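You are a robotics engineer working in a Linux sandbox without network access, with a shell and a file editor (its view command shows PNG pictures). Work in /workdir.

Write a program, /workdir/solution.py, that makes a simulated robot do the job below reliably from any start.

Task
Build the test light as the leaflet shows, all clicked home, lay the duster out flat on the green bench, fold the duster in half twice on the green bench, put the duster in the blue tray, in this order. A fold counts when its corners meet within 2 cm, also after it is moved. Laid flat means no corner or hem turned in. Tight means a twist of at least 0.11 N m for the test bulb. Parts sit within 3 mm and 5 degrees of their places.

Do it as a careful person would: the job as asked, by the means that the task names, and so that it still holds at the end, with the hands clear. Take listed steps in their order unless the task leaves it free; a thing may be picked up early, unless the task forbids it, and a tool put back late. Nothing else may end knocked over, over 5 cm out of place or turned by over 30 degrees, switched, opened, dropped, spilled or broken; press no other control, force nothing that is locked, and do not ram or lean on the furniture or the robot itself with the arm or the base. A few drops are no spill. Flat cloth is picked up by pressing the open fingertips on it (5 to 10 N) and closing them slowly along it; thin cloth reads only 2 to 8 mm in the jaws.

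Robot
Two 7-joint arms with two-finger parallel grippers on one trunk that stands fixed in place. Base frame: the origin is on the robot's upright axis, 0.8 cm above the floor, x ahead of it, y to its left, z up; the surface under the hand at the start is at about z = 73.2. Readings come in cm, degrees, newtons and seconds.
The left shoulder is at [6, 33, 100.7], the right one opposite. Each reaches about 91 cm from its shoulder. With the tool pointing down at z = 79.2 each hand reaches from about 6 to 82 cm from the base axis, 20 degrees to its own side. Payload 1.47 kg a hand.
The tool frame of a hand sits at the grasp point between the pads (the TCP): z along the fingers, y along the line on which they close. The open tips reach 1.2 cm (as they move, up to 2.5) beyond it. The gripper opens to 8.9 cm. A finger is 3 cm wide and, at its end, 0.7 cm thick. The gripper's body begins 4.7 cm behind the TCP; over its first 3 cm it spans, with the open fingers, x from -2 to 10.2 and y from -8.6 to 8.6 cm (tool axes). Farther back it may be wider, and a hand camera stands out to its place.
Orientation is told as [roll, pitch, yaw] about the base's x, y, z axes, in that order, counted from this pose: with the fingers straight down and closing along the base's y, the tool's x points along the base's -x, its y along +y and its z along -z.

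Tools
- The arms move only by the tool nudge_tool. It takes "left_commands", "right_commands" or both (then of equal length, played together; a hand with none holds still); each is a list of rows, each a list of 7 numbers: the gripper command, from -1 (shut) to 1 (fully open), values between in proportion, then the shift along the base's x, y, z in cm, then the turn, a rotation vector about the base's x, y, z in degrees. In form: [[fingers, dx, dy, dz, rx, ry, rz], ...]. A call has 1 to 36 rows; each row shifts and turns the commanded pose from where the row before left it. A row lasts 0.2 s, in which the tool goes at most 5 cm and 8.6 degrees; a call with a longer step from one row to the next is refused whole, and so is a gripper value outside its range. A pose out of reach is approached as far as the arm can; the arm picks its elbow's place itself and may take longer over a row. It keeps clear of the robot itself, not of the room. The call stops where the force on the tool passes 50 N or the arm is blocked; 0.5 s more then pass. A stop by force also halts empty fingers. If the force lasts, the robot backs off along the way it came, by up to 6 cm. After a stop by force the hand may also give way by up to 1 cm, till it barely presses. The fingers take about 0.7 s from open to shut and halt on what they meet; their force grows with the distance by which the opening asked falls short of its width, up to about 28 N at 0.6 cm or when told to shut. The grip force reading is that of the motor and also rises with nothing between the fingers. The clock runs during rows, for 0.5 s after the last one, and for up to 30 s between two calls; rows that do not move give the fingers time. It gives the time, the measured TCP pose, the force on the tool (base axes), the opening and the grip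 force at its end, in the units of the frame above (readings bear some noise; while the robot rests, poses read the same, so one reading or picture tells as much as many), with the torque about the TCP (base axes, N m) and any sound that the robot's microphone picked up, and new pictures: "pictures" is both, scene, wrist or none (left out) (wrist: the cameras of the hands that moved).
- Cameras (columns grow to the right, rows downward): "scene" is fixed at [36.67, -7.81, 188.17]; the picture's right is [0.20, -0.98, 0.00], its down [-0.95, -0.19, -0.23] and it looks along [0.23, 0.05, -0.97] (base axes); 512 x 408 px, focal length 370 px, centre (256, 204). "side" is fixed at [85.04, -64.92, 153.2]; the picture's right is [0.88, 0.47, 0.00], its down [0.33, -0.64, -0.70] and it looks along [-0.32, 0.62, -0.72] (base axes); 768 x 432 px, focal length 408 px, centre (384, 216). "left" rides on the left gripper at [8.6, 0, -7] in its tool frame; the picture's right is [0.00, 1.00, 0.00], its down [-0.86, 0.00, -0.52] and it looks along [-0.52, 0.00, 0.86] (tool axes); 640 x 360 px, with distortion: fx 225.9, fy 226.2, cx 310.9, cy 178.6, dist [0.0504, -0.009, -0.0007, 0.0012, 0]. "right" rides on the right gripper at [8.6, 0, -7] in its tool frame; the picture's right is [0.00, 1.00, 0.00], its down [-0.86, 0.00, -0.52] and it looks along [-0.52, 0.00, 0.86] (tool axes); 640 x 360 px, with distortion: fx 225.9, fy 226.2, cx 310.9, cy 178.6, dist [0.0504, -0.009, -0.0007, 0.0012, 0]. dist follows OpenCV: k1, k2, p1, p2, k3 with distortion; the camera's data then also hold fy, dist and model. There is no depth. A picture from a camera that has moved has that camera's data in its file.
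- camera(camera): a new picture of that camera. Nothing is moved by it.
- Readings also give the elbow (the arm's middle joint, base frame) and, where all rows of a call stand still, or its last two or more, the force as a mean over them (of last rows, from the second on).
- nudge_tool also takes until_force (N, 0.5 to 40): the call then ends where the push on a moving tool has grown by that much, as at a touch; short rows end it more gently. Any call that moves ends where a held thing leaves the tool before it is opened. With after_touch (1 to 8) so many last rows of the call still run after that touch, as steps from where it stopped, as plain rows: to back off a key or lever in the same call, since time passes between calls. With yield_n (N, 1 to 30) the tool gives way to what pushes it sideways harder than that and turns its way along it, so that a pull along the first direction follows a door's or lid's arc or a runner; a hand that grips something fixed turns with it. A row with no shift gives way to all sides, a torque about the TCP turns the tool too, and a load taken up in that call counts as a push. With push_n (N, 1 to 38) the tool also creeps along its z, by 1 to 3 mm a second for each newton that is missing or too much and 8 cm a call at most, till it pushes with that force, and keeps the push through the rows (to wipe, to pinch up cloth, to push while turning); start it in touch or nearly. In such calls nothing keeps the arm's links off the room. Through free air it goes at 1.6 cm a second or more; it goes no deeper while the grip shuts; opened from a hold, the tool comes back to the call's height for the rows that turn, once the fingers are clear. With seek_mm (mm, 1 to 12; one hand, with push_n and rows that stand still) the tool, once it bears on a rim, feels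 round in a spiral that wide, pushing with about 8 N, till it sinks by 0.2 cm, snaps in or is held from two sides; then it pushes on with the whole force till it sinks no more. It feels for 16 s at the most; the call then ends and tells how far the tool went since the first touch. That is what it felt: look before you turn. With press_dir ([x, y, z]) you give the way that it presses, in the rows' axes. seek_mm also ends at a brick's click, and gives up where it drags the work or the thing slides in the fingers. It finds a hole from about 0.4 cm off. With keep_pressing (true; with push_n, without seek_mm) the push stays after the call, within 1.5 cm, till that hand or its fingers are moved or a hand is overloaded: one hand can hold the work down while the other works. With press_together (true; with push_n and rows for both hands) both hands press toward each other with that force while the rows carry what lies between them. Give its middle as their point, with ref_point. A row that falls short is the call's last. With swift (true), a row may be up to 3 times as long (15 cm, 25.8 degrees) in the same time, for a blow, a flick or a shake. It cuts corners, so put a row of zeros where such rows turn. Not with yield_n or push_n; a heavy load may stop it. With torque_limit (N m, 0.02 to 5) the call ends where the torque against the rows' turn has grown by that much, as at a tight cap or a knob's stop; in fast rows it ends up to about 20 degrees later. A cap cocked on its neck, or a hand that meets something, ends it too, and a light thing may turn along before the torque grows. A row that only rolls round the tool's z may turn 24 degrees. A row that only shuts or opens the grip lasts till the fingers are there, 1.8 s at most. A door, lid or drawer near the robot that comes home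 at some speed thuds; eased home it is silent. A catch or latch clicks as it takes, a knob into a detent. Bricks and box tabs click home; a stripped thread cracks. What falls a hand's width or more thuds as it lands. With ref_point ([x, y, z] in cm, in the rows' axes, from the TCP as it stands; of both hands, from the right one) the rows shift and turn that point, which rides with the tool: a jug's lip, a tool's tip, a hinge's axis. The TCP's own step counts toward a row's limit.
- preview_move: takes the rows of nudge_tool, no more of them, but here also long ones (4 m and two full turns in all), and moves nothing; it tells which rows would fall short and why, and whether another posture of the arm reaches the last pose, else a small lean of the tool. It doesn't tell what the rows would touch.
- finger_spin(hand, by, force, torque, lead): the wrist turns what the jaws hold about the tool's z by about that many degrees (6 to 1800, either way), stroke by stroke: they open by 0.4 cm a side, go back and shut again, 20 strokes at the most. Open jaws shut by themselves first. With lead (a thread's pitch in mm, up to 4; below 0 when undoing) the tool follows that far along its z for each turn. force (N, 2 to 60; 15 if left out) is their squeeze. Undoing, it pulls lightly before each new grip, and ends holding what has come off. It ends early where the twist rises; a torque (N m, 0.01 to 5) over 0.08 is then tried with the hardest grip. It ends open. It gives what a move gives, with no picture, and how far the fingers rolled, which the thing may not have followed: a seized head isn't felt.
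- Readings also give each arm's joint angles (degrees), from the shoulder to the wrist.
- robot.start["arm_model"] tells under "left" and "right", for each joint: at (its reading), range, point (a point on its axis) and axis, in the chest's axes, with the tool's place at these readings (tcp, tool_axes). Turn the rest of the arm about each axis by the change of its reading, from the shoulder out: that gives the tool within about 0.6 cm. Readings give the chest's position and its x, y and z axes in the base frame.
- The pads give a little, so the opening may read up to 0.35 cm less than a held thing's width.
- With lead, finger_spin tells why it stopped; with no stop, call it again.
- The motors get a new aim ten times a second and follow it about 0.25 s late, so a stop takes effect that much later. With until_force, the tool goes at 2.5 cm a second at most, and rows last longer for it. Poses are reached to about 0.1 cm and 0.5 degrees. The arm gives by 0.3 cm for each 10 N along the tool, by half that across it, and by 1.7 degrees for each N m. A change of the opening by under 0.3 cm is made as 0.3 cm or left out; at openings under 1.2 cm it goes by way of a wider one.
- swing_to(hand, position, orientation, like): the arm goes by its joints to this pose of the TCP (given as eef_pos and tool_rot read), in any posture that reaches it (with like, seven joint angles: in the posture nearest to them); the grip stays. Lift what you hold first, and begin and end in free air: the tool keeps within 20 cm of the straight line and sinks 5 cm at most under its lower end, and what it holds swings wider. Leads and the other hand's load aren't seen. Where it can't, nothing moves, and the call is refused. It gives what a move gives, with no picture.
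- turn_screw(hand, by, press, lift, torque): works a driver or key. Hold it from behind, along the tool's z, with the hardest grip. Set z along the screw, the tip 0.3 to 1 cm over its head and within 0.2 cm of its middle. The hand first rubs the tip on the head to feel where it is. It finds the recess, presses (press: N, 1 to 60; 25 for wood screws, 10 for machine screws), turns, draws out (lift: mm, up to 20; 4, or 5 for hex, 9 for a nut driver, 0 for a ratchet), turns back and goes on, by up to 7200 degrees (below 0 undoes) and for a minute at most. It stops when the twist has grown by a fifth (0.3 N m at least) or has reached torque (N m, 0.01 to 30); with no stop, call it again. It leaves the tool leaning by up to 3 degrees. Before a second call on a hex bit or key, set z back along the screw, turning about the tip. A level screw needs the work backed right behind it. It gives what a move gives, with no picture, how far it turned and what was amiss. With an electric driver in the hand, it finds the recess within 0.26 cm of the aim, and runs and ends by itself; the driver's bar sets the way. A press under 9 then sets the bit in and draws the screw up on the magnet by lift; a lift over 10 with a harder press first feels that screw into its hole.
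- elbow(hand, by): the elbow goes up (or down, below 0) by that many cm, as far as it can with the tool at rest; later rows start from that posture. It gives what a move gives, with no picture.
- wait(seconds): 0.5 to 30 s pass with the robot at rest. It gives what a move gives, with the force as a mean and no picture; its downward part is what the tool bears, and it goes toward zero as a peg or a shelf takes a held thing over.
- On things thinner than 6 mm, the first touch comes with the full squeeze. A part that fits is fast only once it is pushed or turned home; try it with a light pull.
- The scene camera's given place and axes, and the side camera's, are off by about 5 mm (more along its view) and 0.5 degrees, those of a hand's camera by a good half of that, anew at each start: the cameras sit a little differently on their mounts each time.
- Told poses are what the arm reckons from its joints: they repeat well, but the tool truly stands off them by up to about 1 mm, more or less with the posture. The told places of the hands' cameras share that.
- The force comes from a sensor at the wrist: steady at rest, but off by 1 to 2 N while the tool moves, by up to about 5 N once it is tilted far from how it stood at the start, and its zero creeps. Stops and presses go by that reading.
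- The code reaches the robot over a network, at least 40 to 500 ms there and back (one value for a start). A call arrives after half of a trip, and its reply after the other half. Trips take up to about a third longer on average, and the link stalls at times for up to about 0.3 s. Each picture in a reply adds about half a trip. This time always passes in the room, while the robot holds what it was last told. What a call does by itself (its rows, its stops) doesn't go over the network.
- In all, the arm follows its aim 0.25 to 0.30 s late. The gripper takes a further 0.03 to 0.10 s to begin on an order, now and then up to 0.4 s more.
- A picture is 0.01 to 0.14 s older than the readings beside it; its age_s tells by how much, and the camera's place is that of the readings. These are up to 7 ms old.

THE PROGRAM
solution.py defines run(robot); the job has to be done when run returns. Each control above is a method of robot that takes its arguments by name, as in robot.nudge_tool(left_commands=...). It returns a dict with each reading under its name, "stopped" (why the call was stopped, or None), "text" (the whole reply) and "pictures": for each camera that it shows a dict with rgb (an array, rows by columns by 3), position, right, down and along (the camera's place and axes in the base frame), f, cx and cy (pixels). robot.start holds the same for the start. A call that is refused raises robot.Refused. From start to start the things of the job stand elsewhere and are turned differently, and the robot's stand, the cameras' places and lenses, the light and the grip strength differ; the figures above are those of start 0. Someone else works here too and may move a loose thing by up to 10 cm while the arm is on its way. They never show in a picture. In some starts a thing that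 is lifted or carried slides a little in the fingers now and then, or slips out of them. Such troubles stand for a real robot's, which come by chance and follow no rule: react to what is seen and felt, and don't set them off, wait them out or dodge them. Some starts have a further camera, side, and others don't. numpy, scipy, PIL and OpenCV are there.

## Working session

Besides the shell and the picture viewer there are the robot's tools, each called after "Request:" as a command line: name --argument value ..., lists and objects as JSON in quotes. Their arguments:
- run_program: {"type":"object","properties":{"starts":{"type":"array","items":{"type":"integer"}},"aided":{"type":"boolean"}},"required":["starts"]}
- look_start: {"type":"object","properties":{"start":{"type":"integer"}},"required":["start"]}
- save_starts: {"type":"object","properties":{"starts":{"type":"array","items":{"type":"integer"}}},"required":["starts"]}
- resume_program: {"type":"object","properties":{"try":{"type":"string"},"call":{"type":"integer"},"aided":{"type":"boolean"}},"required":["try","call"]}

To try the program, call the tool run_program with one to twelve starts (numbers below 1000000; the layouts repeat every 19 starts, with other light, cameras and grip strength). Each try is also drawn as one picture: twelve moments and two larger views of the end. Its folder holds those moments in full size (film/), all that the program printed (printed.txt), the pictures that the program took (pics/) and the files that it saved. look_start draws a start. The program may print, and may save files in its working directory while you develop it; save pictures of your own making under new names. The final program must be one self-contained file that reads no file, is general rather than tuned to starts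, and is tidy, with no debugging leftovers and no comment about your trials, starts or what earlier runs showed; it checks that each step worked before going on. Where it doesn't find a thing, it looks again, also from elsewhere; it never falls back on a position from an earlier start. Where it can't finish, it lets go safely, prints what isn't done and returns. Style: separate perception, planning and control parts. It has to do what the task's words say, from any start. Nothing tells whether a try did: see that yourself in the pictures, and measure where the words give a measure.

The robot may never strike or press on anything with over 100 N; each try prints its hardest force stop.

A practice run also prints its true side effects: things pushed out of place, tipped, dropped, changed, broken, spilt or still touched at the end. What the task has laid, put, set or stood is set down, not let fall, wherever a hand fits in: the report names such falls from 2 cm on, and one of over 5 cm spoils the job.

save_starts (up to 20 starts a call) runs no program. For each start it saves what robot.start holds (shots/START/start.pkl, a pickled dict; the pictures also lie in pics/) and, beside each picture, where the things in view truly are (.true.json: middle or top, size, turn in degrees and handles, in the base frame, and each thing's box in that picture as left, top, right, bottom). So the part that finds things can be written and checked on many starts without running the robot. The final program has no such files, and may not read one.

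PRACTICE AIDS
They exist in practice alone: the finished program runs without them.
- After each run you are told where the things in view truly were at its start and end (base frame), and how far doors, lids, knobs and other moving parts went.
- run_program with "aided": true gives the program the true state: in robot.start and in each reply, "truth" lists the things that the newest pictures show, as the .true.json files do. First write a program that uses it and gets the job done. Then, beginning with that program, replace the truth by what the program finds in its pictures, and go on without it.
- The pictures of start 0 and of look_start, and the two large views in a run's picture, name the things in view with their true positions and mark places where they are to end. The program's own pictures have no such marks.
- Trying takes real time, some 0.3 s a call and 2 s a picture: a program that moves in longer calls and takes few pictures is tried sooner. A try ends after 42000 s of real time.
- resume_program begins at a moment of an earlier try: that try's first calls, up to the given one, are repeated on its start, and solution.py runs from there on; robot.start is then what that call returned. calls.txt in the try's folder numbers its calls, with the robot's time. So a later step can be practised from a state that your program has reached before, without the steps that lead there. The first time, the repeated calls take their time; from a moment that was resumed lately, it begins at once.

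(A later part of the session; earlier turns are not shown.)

```bash
cd /workdir && python - <<'E'
s=open('src/50_grasp.py').read()
s=s.replace("(0, 0.6, -0.6, 1.15, -1.15)","(0, 0.6, -0.6, 1.1, -1.1, 1.42, -1.42)")
s=s.replace("(abs(pitch) + lean) / 25))","(abs(pitch) + lean) / (40 if lean > 26 else 12)))")
s=s.replace('''        goals, lies = [], abs(rotation[2, 2]) < 0.5
        for (rank, spot), yaw in itertools.product(enumerate(spots), range(-180, 180, 20)):
            turned = turn(UP * (self.hand.outward(spot) + yaw - bearing(-rotation[:, 2]))) @ rotation
            place = at_height(spot - turned[:2, 2] * part.size[2] / 2, -(part.corners @ turned[2]).min())
            goals.append((pose_of(place, turned), 0.7 * rank + lies * abs(yaw) / 15))
        return goals
''','''        goals, lies = [], abs(rotation[2, 2]) < 0.5
        for rank, (spot, yaws) in enumerate(spots):
            for yaw, cost in yaws.items():
                turned = turn(UP * (yaw - bearing(-rotation[:, 2]))) @ rotation
                place = at_height(spot - turned[:2, 2] * part.size[2] / 2, -(part.corners @ turned[2]).min())
                goals.append((pose_of(place, turned), 0.5 * rank + (cost if lies else 0)))
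        return goals
''')
s=s.replace('''                spots.append(place)
        return spots
''','''                spots.append(place)
        return [(spot, self.righting_costs(next_hand, spot)) for spot in spots]

    def righting_costs(self, hand, spot):
        """How hard it is to stand up a part that lies on the spot, for each direction in which its foot may point."""
        yaws = range(0, 360, 15)
        picks = np.array([tips_at(at_height(spot, 1.5), attitude(yaw, heading(yaw) * 57)) for yaw in yaws])
        costs = np.maximum(*(self.space.strain(hand, raised(picks, dz)) for dz in (0, 4)))
        gaps = self.space.clearance(picks, self.part.size[0] + 1.8)
        costs += np.where(gaps > 0.5, 2 * np.maximum(2 - gaps, 0), np.inf)
        return dict(zip(yaws, costs + 3 * np.isinf(np.roll(costs, 1) + np.roll(costs, -1))))
''')
s=s.replace("len(spots) < 4 and","len(spots) < 5 and").replace("- 52) - 11, 0) / 2","- 54) - 10, 0) / 3")
s=s.replace('''def plan_press(''','''def plan_drag(scene, hand, part):
    """From where to where the closed fingertips can drag a hemmed-in part by its top, or None."""
    space, pose = scene.space(without=[part]), scene.poses[part]
    points = apply(pose, part.skin)
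    top = points[points[:, 2] > points[:, 2].max() - 0.1].mean(0)
    options, costs = [], []
    for angle, offset, flip in itertools.product(range(0, 360, 15), (0, 1.2), (0, 180)):
        way = at_height(heading(angle), 0)
        gaps = [space.tree.query(points + way * far)[0].min() for far in (0, 0.4, 1, 2)]
        if gaps == sorted(gaps):
            press = tips_at(top + way * offset, attitude(angle + flip))
            options.append([press, shifted(press, way * (1.8 - offset)), raised(press, 3)])
            costs.append(offset + 3 * (2 + gaps[0] - gaps[-1]))
    choice, _ = space.best(hand, options, costs, 0, 0.15, 0.5)
    return None if choice is None else options[choice][:2]


def plan_press(''')
open('src/50_grasp.py','w').write(s)

s=open('src/28_bench.py').read()
s=s.replace('''    tallest = CLUTTER_HEIGHT + LEAFLET_SLOPE * np.maximum(places[..., 0] - low[0] - BACK_ROW, 0)\n''','')
s=s.replace('''        solid[..., level] = below & ~green & (height < tallest)
''','''        solid[..., level] = below & ~green
    tallest = np.minimum(CLUTTER_EDGE_HEIGHT + 0.3 * ndimage.distance_transform_edt(solid[..., 0]), CLUTTER_HEIGHT)
    solid &= heights < (tallest + LEAFLET_SLOPE * np.maximum(places[..., 0] - low[0] - BACK_ROW, 0))[..., None]
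''')
open('src/28_bench.py','w').write(s)
s=open('src/10_models.py').read()
s=s.replace("CLUTTER_HEIGHT, LEAFLET_HEIGHT, LEAFLET_SLOPE = 7, 28, 2.5","CLUTTER_EDGE_HEIGHT, CLUTTER_HEIGHT = 3.6, 7\nLEAFLET_HEIGHT, LEAFLET_SLOPE = 28, 2.5").replace("BACK_ROW = 45","BACK_ROW = 44")
open('src/10_models.py','w').write(s)
s=open('dev/fake.py').read()
s=s.replace("box((-20,-40,0),(11,-18.5,7)),","np.r_[box((-20,-40,0),(11,-18.5,3.8)),box((-14,-40,0),(5,-24.5,6.6))],")
s=s.replace("    return C,T,F","""    if BULB in S.poses and tilt_of(S.poses[BULB])>40:
        tr=S.space([BULB]).tree; m=BULB.middle(S.poses[BULB]); S.poses[BULB]=max((BULB.resting(m,y,80) for y in range(0,360,5)),key=lambda P:min(np.sort(tr.query(apply(P,BULB.skin))[0])[:20].mean(),1)+np.random.rand()*.02)
    return C,T,F""")
open('dev/fake.py','w').write(s)
E
./build.sh; cat > /tmp/m.py <<'E'
import sys; sys.path.insert(0,'dev'); from fake import *
_r=Space.route
def route(self,hand,goal,opening,load=None):
    try: return _r(self,hand,goal,opening,load)
    except Mishap:
        q=hand.arm.solve(hand.frame @ goal[None])[0][0]
        print(hand.aim[:3,3],hand.read('joint angles').round(0),goal[:3,3],q.round(0),[w[0] for w in self.ways_up(hand, hand.aim, hand.read("joint angles"), hand.opening, load)],[w[0] for w in self.ways_up(hand, goal, q, max(opening,hand.opening), load)],self.clearance([raised(goal,z) for z in range(0,12)],max(opening,hand.opening))); raise
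Space.route=route
walk(world(2)[0],2)
E
python /tmp/m.py 2>&1 | head -3
```

```text
2 27s hold:r0>0  ring:r0>0  bulb:r24>56 st280/0  swit:r8>8(5s)  brid:r0>0@-6,16 r61>29@-8,16 r0>0  term:r0>0@-5,19 r61>29@-6,19 r0>0  neon:r33>33@-11,-1 r61>29@-12,0 r0>0 
```

```bash
cd /workdir && python - <<'E'
s=open('src/45_space.py').read()
s=s.replace("max(opening, hand.opening), load)\n","opening, load)\n")
open('src/45_space.py','w').write(s)
s=open('src/60_hand.py').read()
s=s.replace('''        poses = self.path(self.aim, stations, step)
''','''        poses = [self.aim] * (opening not in (None, self.asked)) + self.path(self.aim, stations, step)
''').replace('"""Straight moves through the stations; an unasked stop is a mishap."""','"""Sets the opening, then moves straight through the stations. An unasked stop is a mishap."""')
open('src/60_hand.py','w').write(s)
s=open('dev/fake.py').read()
s=s.replace("            if not tr: break\n","""            if not tr:
                d=plan_drag(S,B.hand,p)
                if d is None: s+='STUCK%s '%m.round(1); break
                s+='drag '; S.poses[p]=shifted(S.poses[p],(d[1]-d[0])[:3,3]*.6); continue
""").replace("for i in range(4):","for i in range(6):")
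s=s[:s.index("if __name__")]+'''_r=Space.route
def route(self,hand,goal,opening,load=None):
    try: return _r(self,hand,goal,opening,load)
    except Mishap:
        q=hand.arm.solve(hand.frame @ goal[None])[0][0]
        print(hand.aim[:3,3],hand.read('joint angles').round(0),goal[:3,3],q.round(0),np.array([w[0] for w in self.ways_up(hand, hand.aim, hand.read("joint angles"), hand.opening, load)]),np.array([w[0] for w in self.ways_up(hand, goal, q, opening, load)]),self.clearance([raised(goal,z) for z in range(0,8)],opening,load)); raise
Space.route=route
def shuffle(C,seed):
    rng=np.random.default_rng(seed); S=C.scene; S.poses={}
    for p in KIT:
        tr=S.space().tree
        while 1:
            xy=rng.uniform((-19,-21),(21,23)); P=p.resting(xy,rng.uniform(0,360),80 if p is BULB else 90 if p in KIT[4:] else 0); q=apply(P,p.skin)
            if support(q).max()==0 and min(tr.query(q+[0,0,z])[0].min() for z in(0,2,4,6))>.3 and min(length(xy-h.shoulder[:2]) for h in C.hands)<77: break
        S.poses[p]=P
if __name__=='__main__':
    import traceback
    for k in map(int,sys.argv[1:]):
        try:
            C=world(k%19)[0]
            if k>18: shuffle(C,k)
            walk(C,k)
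        except (Mishap,Failure) as e: print(k,repr(e),[(f.name,f.lineno) for f in traceback.extract_tb(e.__traceback__)][1:],flush=True)
'''
open('dev/fake.py','w').write(s)
E
./build.sh; export OMP_NUM_THREADS=1 OPENBLAS_NUM_THREADS=1; (python dev/fake.py $(seq 0 9) > /tmp/a.txt 2>&1 &  python dev/fake.py $(seq 10 18) > /tmp/b.txt 2>&1; wait); cat /tmp/a.txt /tmp/b.txt | sed 's/@[-0-9,]*//g; s/r0>0/./g; s/r61>29/S/g; s/r57>33/S/g; s/st280.0//' | cut -c1-400 | head -40
```

```text
0 20s hold:.  ring:.  bulb:r24>56   swit:r8>8  brid:. S .  term:r8>8 S .  neon:S . 
1 26s hold:l0>0  ring:l8>8  bulb:l0>0 l24>56   swit:l8>8  brid:l0>0 l61>29 l0>0  term:l33>33 l61>29 l0>0  neon:l0>0 l61>29 l0>0 
2 28s hold:.  ring:.  bulb:r24>56   swit:r8>8(6s)  brid:. S .  term:. S .  neon:r33>33 S . 
3 28s hold:r8>8 p8  ring:.  bulb:none(3s) none(3s) STUCK[ 3.7 11.6  1.9] st168/8 p8  swit:r8>8(4s)  brid:S .  term:r16>16 S .  neon:. S . 
4 31s hold:.  ring:.  bulb:r24>56   swit:r8>8  brid:r52>38 .  term:none(5s) none(3s) drag r8>8(5s) S .  neon:r52>38 . 
5 20s hold:.  ring:.  bulb:r24>56   swit:r8>8  brid:. S .  term:r52>38 .  neon:. S . 
6 24s hold:.  ring:.(3s)  bulb:r24>56   swit:r8>8  brid:. S .  term:r52>38 .  neon:. S . 
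7 47s hold:.  ring:.  bulb:none(6s) none(3s) drag none(6s) none(3s) drag r33>47   swit:r8>8(4s)  brid:. S .  term:. S .  neon:. S . 
8 34s hold:.  ring:.  bulb:none(6s) none(6s) STUCK[6.2 3.6 1.9]   swit:r8>8  brid:r33>33 S .  term:. S .  neon:r33>33 S . 
9 30s hold:.  ring:.  bulb:none(5s) none(4s) drag r24>56   swit:r8>8  brid:r33>33 S .  term:. S .  neon:. S . 
10 27s hold:r8>8  ring:.  bulb:r33>47   swit:r8>8  brid:. S .  term:. S .  neon:.(5s) S . 
11 24s hold:.  ring:.  bulb:r24>56   swit:r24>24(2s)  brid:. S .  term:. S .  neon:. S . 
12 27s hold:.(3s)  ring:.  bulb:r24>56   swit:.  brid:. S .  term:. S .  neon:. S . 
13 28s hold:l0>0  ring:l0>0  bulb:l33>33 l24>56   swit:l8>8  brid:l33>33 l61>29 l0>0  term:l0>0(3s) l61>29 l0>0  neon:l0>0 l57>33 l0>0 
14 26s hold:.  ring:.  bulb:.(2s) r24>56   swit:r8>8  brid:. S .  term:. S .  neon:. S . 
15 26s hold:.  ring:.  bulb:r24>56   swit:r8>8  brid:r33>33 S .  term:r33>33 S .  neon:r8>8(3s) S . 
16 26s hold:l0>0  ring:l0>0  bulb:l45>35   swit:l8>8  brid:l8>8(3s) l61>29 l0>0  term:l0>0 l61>29 l0>0  neon:l0>0 l61>29 l0>0 
17 20s hold:.  ring:.  bulb:.   swit:r8>8  brid:r33>33 S .  term:r52>38 .  neon:. S . 
18 21s hold:.  ring:.  bulb:r24>56   swit:r8>8  brid:S .  term:. S .  neon:. S . 
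```

```bash
cd /workdir && python - <<'E'
s=open('src/50_grasp.py').read()
s=s.replace('''        lines = [(unit(np.cross(axes[2], UP)), part.size[0])] + [(axes[2], part.size[2])] * (part is not BULB)
    return [(side * line, width) for line, width in lines for side in (1, -1) if abs(line[2]) < 0.3]''','''        across = unit(np.cross(axes[2], UP))
        lines = [(across, part.size[0]), (axes[2], part.size[2])]
        if part is BULB:
            lines = [(turn(axes[2] * roll) @ across, part.size[0]) for roll in (0, 18, -18, 30, -30)]
    return [(side * line, width) for line, width in lines for side in (1, -1) if abs(line[2]) < 0.52]''')
s=s.replace("if abs(line @ upward) < 0.3 and","if abs(line @ upward) < 0.52 and")
s=s.replace("(abs(pitch) + lean) / (40 if lean > 26 else 12)))","(abs(pitch) + lean) / (12 if spots is None else 30) + 3 * abs(line[2])))")
s=s.replace("tips = point + rotation @ [offset, 0, 1.3]","tips = point + rotation @ [offset, 0, 1.3 - lift]")
open('src/50_grasp.py','w').write(s)
s=open('dev/fake.py').read()
s=s.replace("    return C,T,F","""    if k in (1,3,4,8,16,17): S.update(calibrated(k)[0][:7],(-30,-26),(24,32))
    return C,T,F""")
open('dev/fake.py','w').write(s)
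E
./build.sh; cat > fk.sh <<'E'
#!/bin/bash
cd /workdir; export OMP_NUM_THREADS=1 OPENBLAS_NUM_THREADS=1; (python dev/fake.py $1 > /tmp/a.txt 2>&1 &  python dev/fake.py $2 > /tmp/b.txt 2>&1; wait); cat /tmp/a.txt /tmp/b.txt | sed 's/@[-0-9,]*//g; s/r0>0/./g; s/l0>0/,/g; s/[rl]61>29/S/g; s/[rl]57>33/S/g; s/st280.0//; s/  */ /g' | cut -c1-400 | head -50
E
chmod +x fk.sh; ./fk.sh "1 3 4 7" "8 9 16 17"
```

```text
1 37s hold:, ring:l8>8 bulb:l24>24(4s) l24>56 swit:l8>8 brid:, S , term:, S , neon:,(4s) S , 
3 30s hold:r8>8 p8 ring:. bulb:r62>21(4s) st168/8 p8 swit:r8>8(5s) brid:S . term:r16>16 S . neon:. S . 
4 24s hold:. ring:. bulb:r45>35 swit:r8>8 brid:. term:r8>8(6s) S . neon:r52>38 . 
7 31s hold:. ring:. bulb:r30>55(4s) swit:r8>8(4s) brid:. S . term:. S . neon:. S . 
8 31s hold:. ring:. bulb:r30>55(4s) swit:r33>57 r8>8 brid:r16>16 S . term:r8>8 S . neon:. S . 
9 28s hold:. ring:. bulb:r33>33(6s) r45>35 swit:r8>8 brid:r16>16 S . term:. S . neon:. S . 
16 33s hold:, ring:, bulb:l37>54(4s) swit:l8>8 brid:l16>16(4s) S , term:l33>33 S , neon:l16>16 S , 
17 20s hold:. ring:. bulb:. swit:r8>8 brid:S . term:S . neon:. S . 
```

```bash
cd /workdir && python - <<'E'
s=open('src/26_parts.py').read()
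s=s.replace('''                total += min(np.std(shades - slope @ np.linalg.lstsq(slope, shades)[0]) / 0.021 - 2, 1)
''','''                contrast = np.std(shades - slope @ np.linalg.lstsq(slope, shades)[0])
                total += min(contrast / 0.021 - 2, 1 - 10 * view.sample(view.colours["green"], points).mean())
''')
open('src/26_parts.py','w').write(s)
s=open('src/75_build.py').read()
a=s.index("    def plan(self"); b=s.index("    def carry(")
s=s[:a]+'''    def advance(self, part):
        """Brings the part one step nearer to its seat, with whichever hand can."""
        for hand in (self.hand, self.cell.other(self.hand)):
            transfer = TransferPlanner(self.scene, hand, part).plan(self.main)
            drag = None if transfer else plan_drag(self.scene, hand, part)
            if transfer or drag:
                break
        else:
            del self.scene.poses[part]
            raise Mishap("there is no way to take it")
        if hand is not self.hand:
            self.hand = self.cell.use(hand)
        elif transfer:
            self.carry(part, transfer)
        else:
            self.drag(part, *drag)

    def drag(self, part, start, end):
        hand = self.hand
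        hand.travel(self.scene.space(), raised(start, 3), 0)
        hand.rest()
        hand.touch(raised(start, -0.3))
        hand.bear(4)
        hand.nudge((end - start)[:3, 3], count=8)
        hand.move(raised(hand.pose, 3), step=1)
        self.scene.poses[part] = shifted(self.scene.poses[part], (end - start)[:3, 3] / 2)

'''+s[b:]
s=s.replace("self.carry(part, self.plan(part))","self.advance(part)")
open('src/75_build.py','w').write(s)
E
cat >> dev/hooks.py <<'E'
TN={HOLDER:'bulb holder',RING:'skirt ring',BULB:'test bulb',SWITCH:'switch module',FUSE:'fuse bridge',PROBE:'probe terminal',NEON:'pilot neon'}
E
cat > dev/trace.py <<'E'
import traceback
def after(cls,name,fn):
    f=getattr(cls,name)
    def g(self,*a,**k):
        x=f(self,*a,**k)
        try: fn(self,x,*a,**k)
        except Exception as e: log('traceerr',name,repr(e))
        return x
    setattr(cls,name,g)
def tr(p,h):
    t=TRUTH.get(TN[p])
    return '' if t is None else 'true %s t%d'%(apply(inverse(h.frame),t['centre']),t['tilt'])
def ps(p,P): return '%s t%.0f y%.0f'%(p.middle(P),tilt_of(P),bearing(-P[:3,2]) if abs(P[2,2])<.9 else bearing(P[:3,0]))
TAG=['init']
_print=print
def print(*a,**k):
    _print(*a,**k)
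    if 'file' not in k: log('PRINT #%d'%_N[0],*a)
after(Hand,'view',lambda h,v:keep(v,TAG[0],frame=h.frame,side=h.side))
after(Link,'call',lambda L,r,*a,**k:heard(r) and log('   #%d'%_N[0],heard(r)))
after(Workcell,'calibrate',lambda c,x,h,a:log('cal #%d'%_N[0],h.side,(inverse(true_frame(shot_truth(start_id()%19)))@h.frame)[:3,3],(inverse(h.told_mount)@h.mount)[:3,3]))
after(Workcell,'survey',lambda c,x,h,w=False:log('survey #%d v%d'%(_N[0],_V[0]),w,[(p.name[-4:],*p.middle(P)[:2].round().astype(int).tolist()) for p,P in c.scene.poses.items() if p not in c.scene.fitted]))
after(Builder,'inspect',lambda b,x,p:log('inspect #%d v%d'%(_N[0],_V[0]),p.name[-6:],x,ps(p,b.scene.poses[p]),tr(p,b.hand)))
after(TransferPlanner,'plan',lambda s,t,h:log(' plan',s.hand.side,t and '%.0f>%.0f w%.1f o%.1f grip%s to %s'%(180-tilt_of(t.start@t.grip),180-tilt_of(t.goal@t.grip),t.width,t.opening,t.grip[:3,3],t.goal[:2,3].round(1))))
after(Builder,'take',lambda b,x,p,t:log(' took #%d'%_N[0],b.hand.opening))
_sd=Builder.set_down
def sd(b,p,place,seat):
    TAG[0]='held'; b.hand.view(); TAG[0]=p.name[-4:]; log(' over #%d v%d'%(_N[0],_V[0]),(b.hand.pose-place)[:3,3],tr(p,b.hand)); n=_N[0]; x=_sd(b,p,place,seat); log(' set',x,_N[0]-n,(b.hand.pose-place)[:3,3],b.hand.force); return x
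Builder.set_down=sd
after(Builder,'feel_top',lambda b,x,p,h:log(' feel #%d %.2f'%(_N[0],x)))
after(Builder,'wring',lambda b,x,*a:log(' wring #%d %.2f'%(_N[0],x)))
after(Hand,'bear',lambda h,x,f,**k:f>10 and log('  bear #%d'%_N[0],f,h.force,h.pose[:3,3]))
def save_state(c,name):
    pickle.dump(dict(hands=[(h.frame,h.mount,h.told_mount,h.is_calibrated,h.asked) for h in c.hands],parked=[h.side for h in c.parked],low=c.scene.low,high=c.scene.high,clutter=c.scene.clutter,poses={KIT.index(p):P for p,P in c.scene.poses.items()},fitted=[KIT.index(p) for p in c.scene.fitted],sounds=c.link.sounds,call=_N[0]),open(name+'.state','wb')); log('STATE',name,'#%d'%_N[0],'t%.0f'%c.link.reading['clock'])
def load_state(robot,path):
    fix_start(robot); c=Workcell(Link(robot)); d=pickle.load(open(path,'rb'))
    for h,x in zip(c.hands,d['hands']): h.frame,h.mount,h.told_mount,h.is_calibrated,h.asked=x
    c.parked=[h for h in c.hands if h.side in d['parked']]; S=c.scene=Scene.__new__(Scene); S.low,S.high,S.clutter=d['low'],d['high'],d['clutter']; S.poses={KIT[i]:P for i,P in d['poses'].items()}; S.fitted=[KIT[i] for i in d['fitted']]; c.link.sounds+=d['sounds']; return c
after(Builder,'fit',lambda b,x,p:save_state(b.cell,p.name.split()[-1]))
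E
cat > dev/a1.py <<'E'
RESUME=None
def run(robot):
    try:
        if RESUME: c=load_state(robot,'/workdir/runs/'+RESUME+'.state')
        else: c=Workcell(Link(robot)); c.find_bench()
        b=Builder(c); c.use(b.main)
        for p in KIT:
            TAG[0]=p.name[-4:]
            if p not in c.scene.fitted: b.fit(p)
    except Exception as e: log('EXC',traceback.format_exc()[-900:])
E
./build.sh dev/trace.py dev/a1.py
```

```text
(no output)
```

Request:
run_program --starts '[0,3,4,16]' --aided true

```text
start 0: the program ran to its end; ended at 1270 s after 962 calls; force stops 0; side effects: none; picture: runs/060_start0/film.png
truly, at the start (base frame, cm): skirt ring middle [49.9, 7.2, 74.1], turned -20.0 degrees; bulb holder middle [47.7, -13.7, 75.2], turned -111.0 degrees; test bulb middle [46.7, -5.9, 75.1], turned -150.0 degrees; switch module middle [41.1, -17.2, 74.4], turned -87.0 degrees; fuse bridge middle [73.8, -14.7, 73.9], turned 166.0 degrees; pilot neon middle [56.5, 2.7, 73.9], turned -66.0 degrees; probe terminal middle [74.8, -7.2, 73.9], turned -104.0 degrees; duster middle [63.7, 20.2, 75.1], its own corners [[54.6, 23.7, 73.3], [59.8, 17.1, 73.3], [67.5, 6.4, 74.4], [69.7, 28.3, 73.3]], 32% lying open; green bench top [69.8, -27.5, 73.2], turned -94.0 degrees; blue tray top [60.3, 47.0, 73.6], turned -94.0 degrees; solder reel middle [55.4, -38.4, 77.5], turned -94.0 degrees; folded beige shorts middle [52.0, -40.7, 75.6], turned -93.0 degrees; folded beige shorts middle [50.0, -42.1, 74.0], turned -96.0 degrees; red tape middle [48.3, -46.4, 77.4], turned -94.0 degrees
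truly, at the end (base frame, cm): skirt ring middle [50.7, -1.5, 76.1], turned -77.0 degrees; bulb holder middle [53.4, -1.3, 77.0], turned 73.0 degrees; test bulb middle [49.8, -1.5, 75.9], turned -83.0 degrees; switch module middle [41.1, -17.2, 74.4], turned -87.0 degrees; fuse bridge middle [73.8, -14.7, 73.9], turned 166.0 degrees; pilot neon middle [56.5, 2.7, 73.9], turned -66.0 degrees; probe terminal middle [74.8, -7.2, 73.9], turned -104.0 degrees; duster middle [63.7, 20.2, 75.1], its own corners [[54.6, 23.7, 73.3], [59.8, 17.1, 73.3], [67.5, 6.4, 74.4], [69.7, 28.3, 73.3]], 32% lying open; green bench top [69.8, -27.5, 73.2], turned -94.0 degrees; blue tray top [60.3, 47.0, 73.6], turned -94.0 degrees; red tape middle [48.3, -46.4, 77.4], turned -94.0 degrees; folded beige shorts middle [52.0, -40.7, 75.6], turned -93.0 degrees; solder reel middle [55.4, -38.4, 77.5], turned -94.0 degrees; folded beige shorts middle [50.0, -42.1, 74.0], turned -96.0 degrees; blue tray middle [60.3, 47.0, 74.6], turned -94.0 degrees; leaflet middle [93.1, -8.1, 86.5], turned -97.0 degrees
test bulb: it doesn't get tight; looking again
test bulb: it doesn't get tight; looking again
test bulb: it doesn't get tight; looking again
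test bulb: it doesn't get tight; looking again

start 3: the program ran to its end; ended at 492 s after 353 calls; force stops 0; side effects: none; picture: runs/060_start3/film.png
truly, at the start (base frame, cm): skirt ring middle [58.5, -18.9, 75.1], turned 69.0 degrees; bulb holder middle [63.5, 11.7, 76.2], turned -37.0 degrees; test bulb middle [75.1, 2.7, 76.0], turned 40.0 degrees; switch module middle [65.4, -0.3, 75.3], turned 173.0 degrees; fuse bridge middle [55.7, -10.9, 74.9], turned -163.0 degrees; pilot neon middle [52.4, -5.1, 74.9], turned -121.0 degrees; probe terminal middle [82.8, -27.8, 74.9], turned 73.0 degrees; duster middle [67.5, 21.6, 76.1], its own corners [[64.5, 31.3, 74.2], [61.4, 21.5, 74.3], [67.3, 20.0, 77.4], [77.1, 22.6, 74.4]], 27% lying open; green bench top [80.2, -28.3, 74.2], turned -97.0 degrees; blue tray top [74.4, 46.5, 74.6], turned -97.0 degrees; folded beige shorts middle [61.8, -40.7, 76.6], turned -96.0 degrees; solder reel middle [65.3, -38.6, 78.5], turned -97.0 degrees; folded beige shorts middle [59.7, -41.9, 74.9], turned -98.0 degrees; red tape middle [57.8, -46.2, 78.3], turned -97.0 degrees
truly, at the end (base frame, cm): skirt ring middle [58.5, -18.9, 75.1], turned 69.0 degrees; bulb holder middle [70.7, -3.2, 78.4], turned -82.0 degrees; test bulb middle [75.1, 2.7, 76.0], turned 40.0 degrees; switch module middle [65.4, -0.3, 75.3], turned 173.0 degrees; fuse bridge middle [55.7, -10.9, 74.9], turned -163.0 degrees; pilot neon middle [52.4, -5.1, 74.9], turned -121.0 degrees; probe terminal middle [82.8, -27.8, 74.9], turned 73.0 degrees; duster middle [67.5, 21.5, 76.1], its own corners [[64.5, 31.3, 74.2], [61.4, 21.5, 74.3], [67.2, 19.9, 77.3], [77.1, 22.6, 74.4]], 27% lying open; green bench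 top [80.2, -28.3, 74.2], turned -97.0 degrees; blue tray top [74.4, 46.5, 74.6], turned -97.0 degrees; blue tray middle [74.4, 46.5, 75.6], turned -97.0 degrees; red tape middle [57.8, -46.2, 78.3], turned -97.0 degrees; folded beige shorts middle [61.8, -40.7, 76.6], turned -96.0 degrees; folded beige shorts middle [59.7, -41.9, 74.9], turned -98.0 degrees; solder reel middle [65.3, -38.6, 78.5], turned -97.0 degrees; leaflet middle [103.7, -1.3, 87.4], turned -93.0 degrees
bulb holder: stopped in row 2 (right hand): the held thing left the tool; the commanded pose is now the measured one; looking again

start 4: the program ran to its end; ended at 324 s after 231 calls; force stops 0; side effects: none; picture: runs/060_start4/film.png
truly, at the start (base frame, cm): skirt ring middle [35.9, -24.2, 75.1], turned 78.0 degrees; bulb holder middle [42.2, 2.9, 76.2], turned -35.0 degrees; test bulb middle [66.7, 3.6, 76.2], turned 118.0 degrees; switch module middle [43.8, -22.6, 75.4], turned 171.0 degrees; fuse bridge middle [38.2, -12.1, 74.9], turned -1.0 degrees; pilot neon middle [37.5, -6.5, 74.9], turned 15.0 degrees; probe terminal middle [57.4, -13.9, 74.9], turned 80.0 degrees; duster middle [56.2, 17.5, 76.0], its own corners [[49.1, 25.4, 74.5], [50.8, 15.9, 74.4], [56.4, 13.4, 77.7], [62.1, 22.8, 74.3]], 27% lying open; green bench top [63.7, -33.4, 74.2], turned -93.0 degrees; blue tray top [51.9, 40.6, 74.6], turned -93.0 degrees; solder reel middle [49.6, -44.8, 78.6], turned -93.0 degrees; folded beige shorts middle [46.3, -47.3, 76.7], turned -91.0 degrees; folded beige shorts middle [44.3, -48.7, 75.0], turned -94.0 degrees; red tape middle [42.8, -53.0, 78.4], turned -93.0 degrees; dish middle [67.9, -51.7, 75.3], turned -93.0 degrees
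truly, at the end (base frame, cm): skirt ring middle [35.9, -24.2, 75.1], turned 78.0 degrees; bulb holder middle [52.2, -9.2, 78.5], turned 55.0 degrees; test bulb middle [66.7, 3.6, 76.2], turned 118.0 degrees; switch module middle [43.8, -22.6, 75.4], turned 171.0 degrees; fuse bridge middle [38.2, -12.1, 74.9], turned -1.0 degrees; pilot neon middle [37.5, -6.5, 74.9], turned 15.0 degrees; probe terminal middle [57.4, -13.9, 74.9], turned 80.0 degrees; duster middle [56.2, 17.5, 76.0], its own corners [[49.1, 25.4, 74.5], [50.8, 15.9, 74.4], [56.4, 13.4, 77.7], [62.1, 22.8, 74.3]], 27% lying open; green bench top [63.7, -33.4, 74.2], turned -93.0 degrees; blue tray top [51.9, 40.6, 74.6], turned -93.0 degrees; red tape middle [42.8, -53.0, 78.4], turned -93.0 degrees; folded beige shorts middle [46.3, -47.3, 76.7], turned -91.0 degrees; solder reel middle [49.6, -44.8, 78.6], turned -93.0 degrees; folded beige shorts middle [44.3, -48.7, 75.0], turned -94.0 degrees; leaflet middle [84.7, -1.5, 87.5], turned -89.0 degrees; blue tray middle [51.9, 40.6, 75.6], turned -93.0 degrees
Looking the bench over: swing_to was refused: it found no way there; nothing moved

start 16: the program ran to its end; ended at 446 s after 298 calls; force stops 0; side effects: none; picture: runs/060_start16/film.png
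truly, at the start (base frame, cm): skirt ring middle [36.4, 0.4, 75.1], turned -64.0 degrees; bulb holder middle [54.6, 24.3, 76.2], turned 142.0 degrees; test bulb middle [41.4, 13.3, 76.1], turned 180.0 degrees; switch module middle [35.3, 30.5, 75.4], turned 71.0 degrees; fuse bridge middle [44.9, 21.2, 74.9], turned 59.0 degrees; pilot neon middle [65.0, 25.9, 74.9], turned 72.0 degrees; probe terminal middle [67.9, 19.6, 74.9], turned -24.0 degrees; duster middle [48.5, 39.1, 75.8], its own corners [[38.8, 40.5, 74.3], [46.3, 34.9, 74.3], [50.8, 37.5, 77.3], [50.8, 50.3, 74.5]], 29% lying open; green bench top [67.2, -4.9, 74.2], turned -78.0 degrees; blue tray top [36.8, 63.7, 74.6], turned -78.0 degrees; solder reel middle [56.6, -19.5, 78.6], turned -78.0 degrees; folded beige shorts middle [54.0, -22.7, 76.6], turned -76.0 degrees; folded beige shorts middle [52.5, -24.5, 75.0], turned -79.0 degrees; red tape middle [52.1, -29.2, 78.4], turned -78.0 degrees; blue tray middle [36.8, 63.7, 75.6], turned -78.0 degrees
truly, at the end (base frame, cm): skirt ring middle [48.2, 19.0, 78.7], turned -160.0 degrees; bulb holder middle [48.7, 17.5, 78.9], turned 17.0 degrees; test bulb middle [47.2, 21.6, 78.0], turned 24.0 degrees; switch module middle [35.3, 30.5, 75.4], turned 71.0 degrees; fuse bridge middle [44.9, 21.2, 74.9], turned 59.0 degrees; pilot neon middle [65.0, 25.9, 74.9], turned 72.0 degrees; probe terminal middle [67.9, 19.6, 74.9], turned -24.0 degrees; duster middle [48.5, 39.1, 75.8], its own corners [[38.8, 40.5, 74.3], [46.3, 34.9, 74.3], [50.8, 37.5, 77.3], [50.8, 50.3, 74.5]], 29% lying open; green bench top [67.2, -4.9, 74.2], turned -78.0 degrees; blue tray top [36.8, 63.7, 74.6], turned -78.0 degrees; leaflet middle [80.5, 25.6, 87.5], turned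 -78.0 degrees; blue tray middle [36.8, 63.7, 75.6], turned -78.0 degrees
Looking the bench over: swing_to was refused: it found no way there; nothing moved
```

```bash
cd /workdir && cut -c1-170 runs/060_start0/log.txt | head -90; for s in 3 4 16; do echo == $s; grep -A6 -E "EXC" runs/060_start$s/log.txt | tail -4| cut -c1-200;  grep -E "PRINT|STATE" runs/060_start$s/log.txt | cut -c1-150| head -20; done
```

```text
  41 cal #27 right [ 0.07  0.11 -0.01] [-0.11 -0.33  0.27]
  60 survey #39 v13 False [('lder', -11, -7), ('bulb', -12, 1), ('itch', -17, -11), ('idge', 16, -6), ('inal', 16, 2), ('neon', -3, 10)]
  70 inspect #45 v15 holder True [-10.55  -6.44   2.  ] t0 y-90 true [-10.55  -6.44   2.01] t0
  70  plan right 0>0 w3.8 o5.6 grip[0.   0.   4.43] to [0.  5.2]
  82  took #52 3.28
  91  over #56 v17 [-0.04 -0.07  2.13] true [0.02 5.08 6.31] t0
  95  set True 1 [-0.03 -0.    0.31] [-0.1  -0.01 -0.2 ]
 121 inspect #77 v22 holder True [0.02 5.23 4.2 ] t0 y-90 true [0.01 5.18 4.41] t0
 128  feel #81 0.20
 135    #85 heard: snap
 135   bear #85 42 [-1.66 -1.93 34.3 ] [-0.11  5.11  8.74]
 139 STATE holder #88 t124
 158 survey #101 v26 False [('ring', -10, 15), ('bulb', -12, 1), ('itch', -17, -11), ('idge', 15, -5), ('inal', 16, 2), ('neon', -3, 10)]
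 169 inspect #107 v28 t ring True [-9.86 14.63  0.9 ] t0 y-90 true [-9.91 14.57  0.91] t0
 169  plan right 0>0 w4.6 o6.4 grip[0.   0.   2.49] to [0.  5.2]
 179  took #114 4.45
 191  over #118 v30 [ 0.01 -0.03  3.7 ] true [0.01 5.18 8.61] t0
 197  set True 1 [-0.04  0.02  0.02] [0.  0.  0.3]
 207 inspect #128 v32 t ring True [-0.03  5.21  5.  ] t2 y4 true [0.01 5.18 4.91] t0
 207 STATE ring #128 t184
 216 inspect #134 v34 t bulb True [-12.11   1.38   1.93] t80 y-66 true [-12.13   1.27   1.91] t80
 216  plan right 45>35 w4.5 o6.3 grip[0.   0.6  6.41] to [0.  5.2]
 229  took #141 4.45
 240  over #146 v36 [ 0.03 -0.05  2.98] true [ 0.01  5.18 11.51] t1
 269    #148 heard: pop
 269  set True 2 [-0.46  0.25  0.23] [ 2.01 -1.45  8.4 ]
 282 inspect #158 v38 t bulb True [0.2  5.33 9.09] t10 y-95 true [0.01 5.18 8.81] t0
 303   bear #168 16 [-0.57 -1.75 16.7 ] [-0.02  5.23 11.2 ]
 335   bear #176 16 [-0.2  -1.32 16.1 ] [-0.04  5.2  11.02]
 366   bear #184 16 [-1.06 -1.98 18.  ] [-0.04  5.22 10.85]
 389   bear #191 21 [-1.48 -1.62 19.4 ] [ 0.03  5.21 10.57]
 406  wring #205 0.00
 415   bear #210 16 [-0.95 -0.77 18.  ] [ 0.1   5.2  10.59]
 427   bear #218 21 [-0.29 -1.43 20.2 ] [ 0.01  5.16 10.71]
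 446  wring #233 0.01
 454   bear #238 16 [-0.37 -1.73 15.6 ] [ 0.1   5.25 10.7 ]
 466   bear #246 21 [-1.61 -1.32 20.5 ] [-0.1   5.11 10.72]
 484  wring #260 0.01
 492   bear #265 16 [-1.15 -1.99 16.9 ] [-0.04  5.13 10.64]
 503   bear #272 21 [-1.37 -1.81 20.3 ] [-0.01  5.23 10.67]
 522  wring #286 0.02
 522 PRINT #286 test bulb: it doesn't get tight; looking again
 531 inspect #295 v40 t bulb True [0.22 5.34 8.44] t10 y-89 true [0.01 5.18 8.11] t0
 551   bear #304 16 [-1.18 -1.59 18.  ] [ 0.    5.21 11.09]
 560   bear #311 21 [-1.37 -1.81 20.4 ] [-0.03  5.19 11.09]
 578  wring #325 0.02
 586   bear #330 16 [-0.79 -1.56 16.  ] [-0.01  5.25 11.16]
 599   bear #338 21 [-1.11 -1.29 20.7 ] [-0.05  5.24 11.11]
 618  wring #353 0.00
 626   bear #358 16 [-0.56 -0.54 16.1 ] [-0.02  5.21 11.14]
 637   bear #365 21 [-1.14 -2.19 20.9 ] [-0.03  5.25 11.1 ]
 654  wring #379 0.02
 662   bear #384 16 [-0.48 -1.64 15.6 ] [ 0.01  5.26 11.12]
 675   bear #393 21 [-0.7  -1.36 19.6 ] [-0.14  5.17 11.09]
 693  wring #407 0.01
 700   bear #412 16 [-0.69 -1.56 16.7 ] [ 0.02  5.19 11.08]
 713   bear #421 21 [-0.79 -1.56 21.  ] [-0.11  5.11 11.09]
 733  wring #436 0.01
 741   bear #441 16 [-1.25 -2.   17.2 ] [ 0.06  5.19 11.07]
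 756   bear #450 21 [-0.22 -1.12 19.5 ] [-0.05  5.12 11.11]
 778  wring #465 0.01
 778 PRINT #465 test bulb: it doesn't get tight; looking again
 788 inspect #474 v42 t bulb True [0.21 5.31 8.42] t11 y-86 true [0.01 5.18 8.11] t0
 808   bear #483 16 [-0.69 -1.56 16.5 ] [-0.02  5.23 11.08]
 821   bear #491 21 [-1.38 -1.71 20.4 ] [-0.09  5.14 11.04]
 839  wring #505 0.01
 847   bear #510 16 [-1.32 -1.1  16.5 ] [-0.12  5.19 10.97]
 861   bear #519 21 [-0.41 -1.23 19.9 ] [-0.03  5.14 11.05]
 880  wring #533 0.00
 889   bear #538 16 [ 0.09 -1.2  16.  ] [ 0.05  5.21 11.1 ]
 901   bear #546 21 [-0.5  -1.34 19.7 ] [-0.09  5.15 11.02]
 921  wring #560 0.01
 930   bear #565 16 [-1.03 -0.98 16.4 ] [-0.05  5.18 11.03]
 944   bear #572 21 [-1.29 -1.5  19.9 ] [-0.04  5.16 11.05]
 962  wring #586 0.02
 971   bear #591 16 [-0.76 -1.96 16.7 ] [ 0.05  5.27 11.02]
 985   bear #600 21 [-0.43 -0.93 19.3 ] [-0.06  5.17 11.03]
1006  wring #614 0.01
1014   bear #619 16 [-0.16 -1.92 15.8 ] [-0.05  5.27 11.08]
1026   bear #627 21 [-0.6  -1.35 19.7 ] [-0.08  5.13 11.  ]
1045  wring #641 0.00
1045 PRINT #641 test bulb: it doesn't get tight; looking again
1055 inspect #650 v44 t bulb True [0.23 5.32 8.44] t11 y-82 true [0.01 5.18 8.11] t0
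1077   bear #659 16 [-0.59 -1.55 16.6 ] [-0.05  5.24 11.08]
1089   bear #667 21 [-1.46 -1.91 20.6 ] [-0.04  5.11 11.04]
1109  wring #682 0.02
1118   bear #687 16 [-0.75 -0.76 16.2 ] [-0.08  5.22 11.07]
1129   bear #695 21 [-0.15 -0.61 19.4 ] [-0.04  5.18 11.13]
1149  wring #709 0.00
1158   bear #714 16 [ 0.09 -1.2  16.  ] [-0.09  5.18 11.14]
== 3
                                ~~~~~^^^
  File "solution.py", line 1562, in g
    x=f(self,*a,**k)
  File "solution.py", line 1258, in fit
 357 PRINT #229 bulb holder: stopped in row 2 (right hand): the held thing left the tool; the commanded pose is now the measured one; looking again
 409 STATE holder #266 t378
== 4
                                ~~~~~^^^
  File "solution.py", line 1562, in g
    x=f(self,*a,**k)
  File "solution.py", line 1258, in fit
 190 STATE holder #120 t178
 227 PRINT #146 Looking the bench over: swing_to was refused: it found no way there; nothing moved
== 16
                                ~~~~~^^^
  File "solution.py", line 1562, in g
    x=f(self,*a,**k)
  File "solution.py", line 1258, in fit
 152 STATE holder #89 t145
 214 STATE ring #126 t204
 445 PRINT #272 Looking the bench over: swing_to was refused: it found no way there; nothing moved
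```

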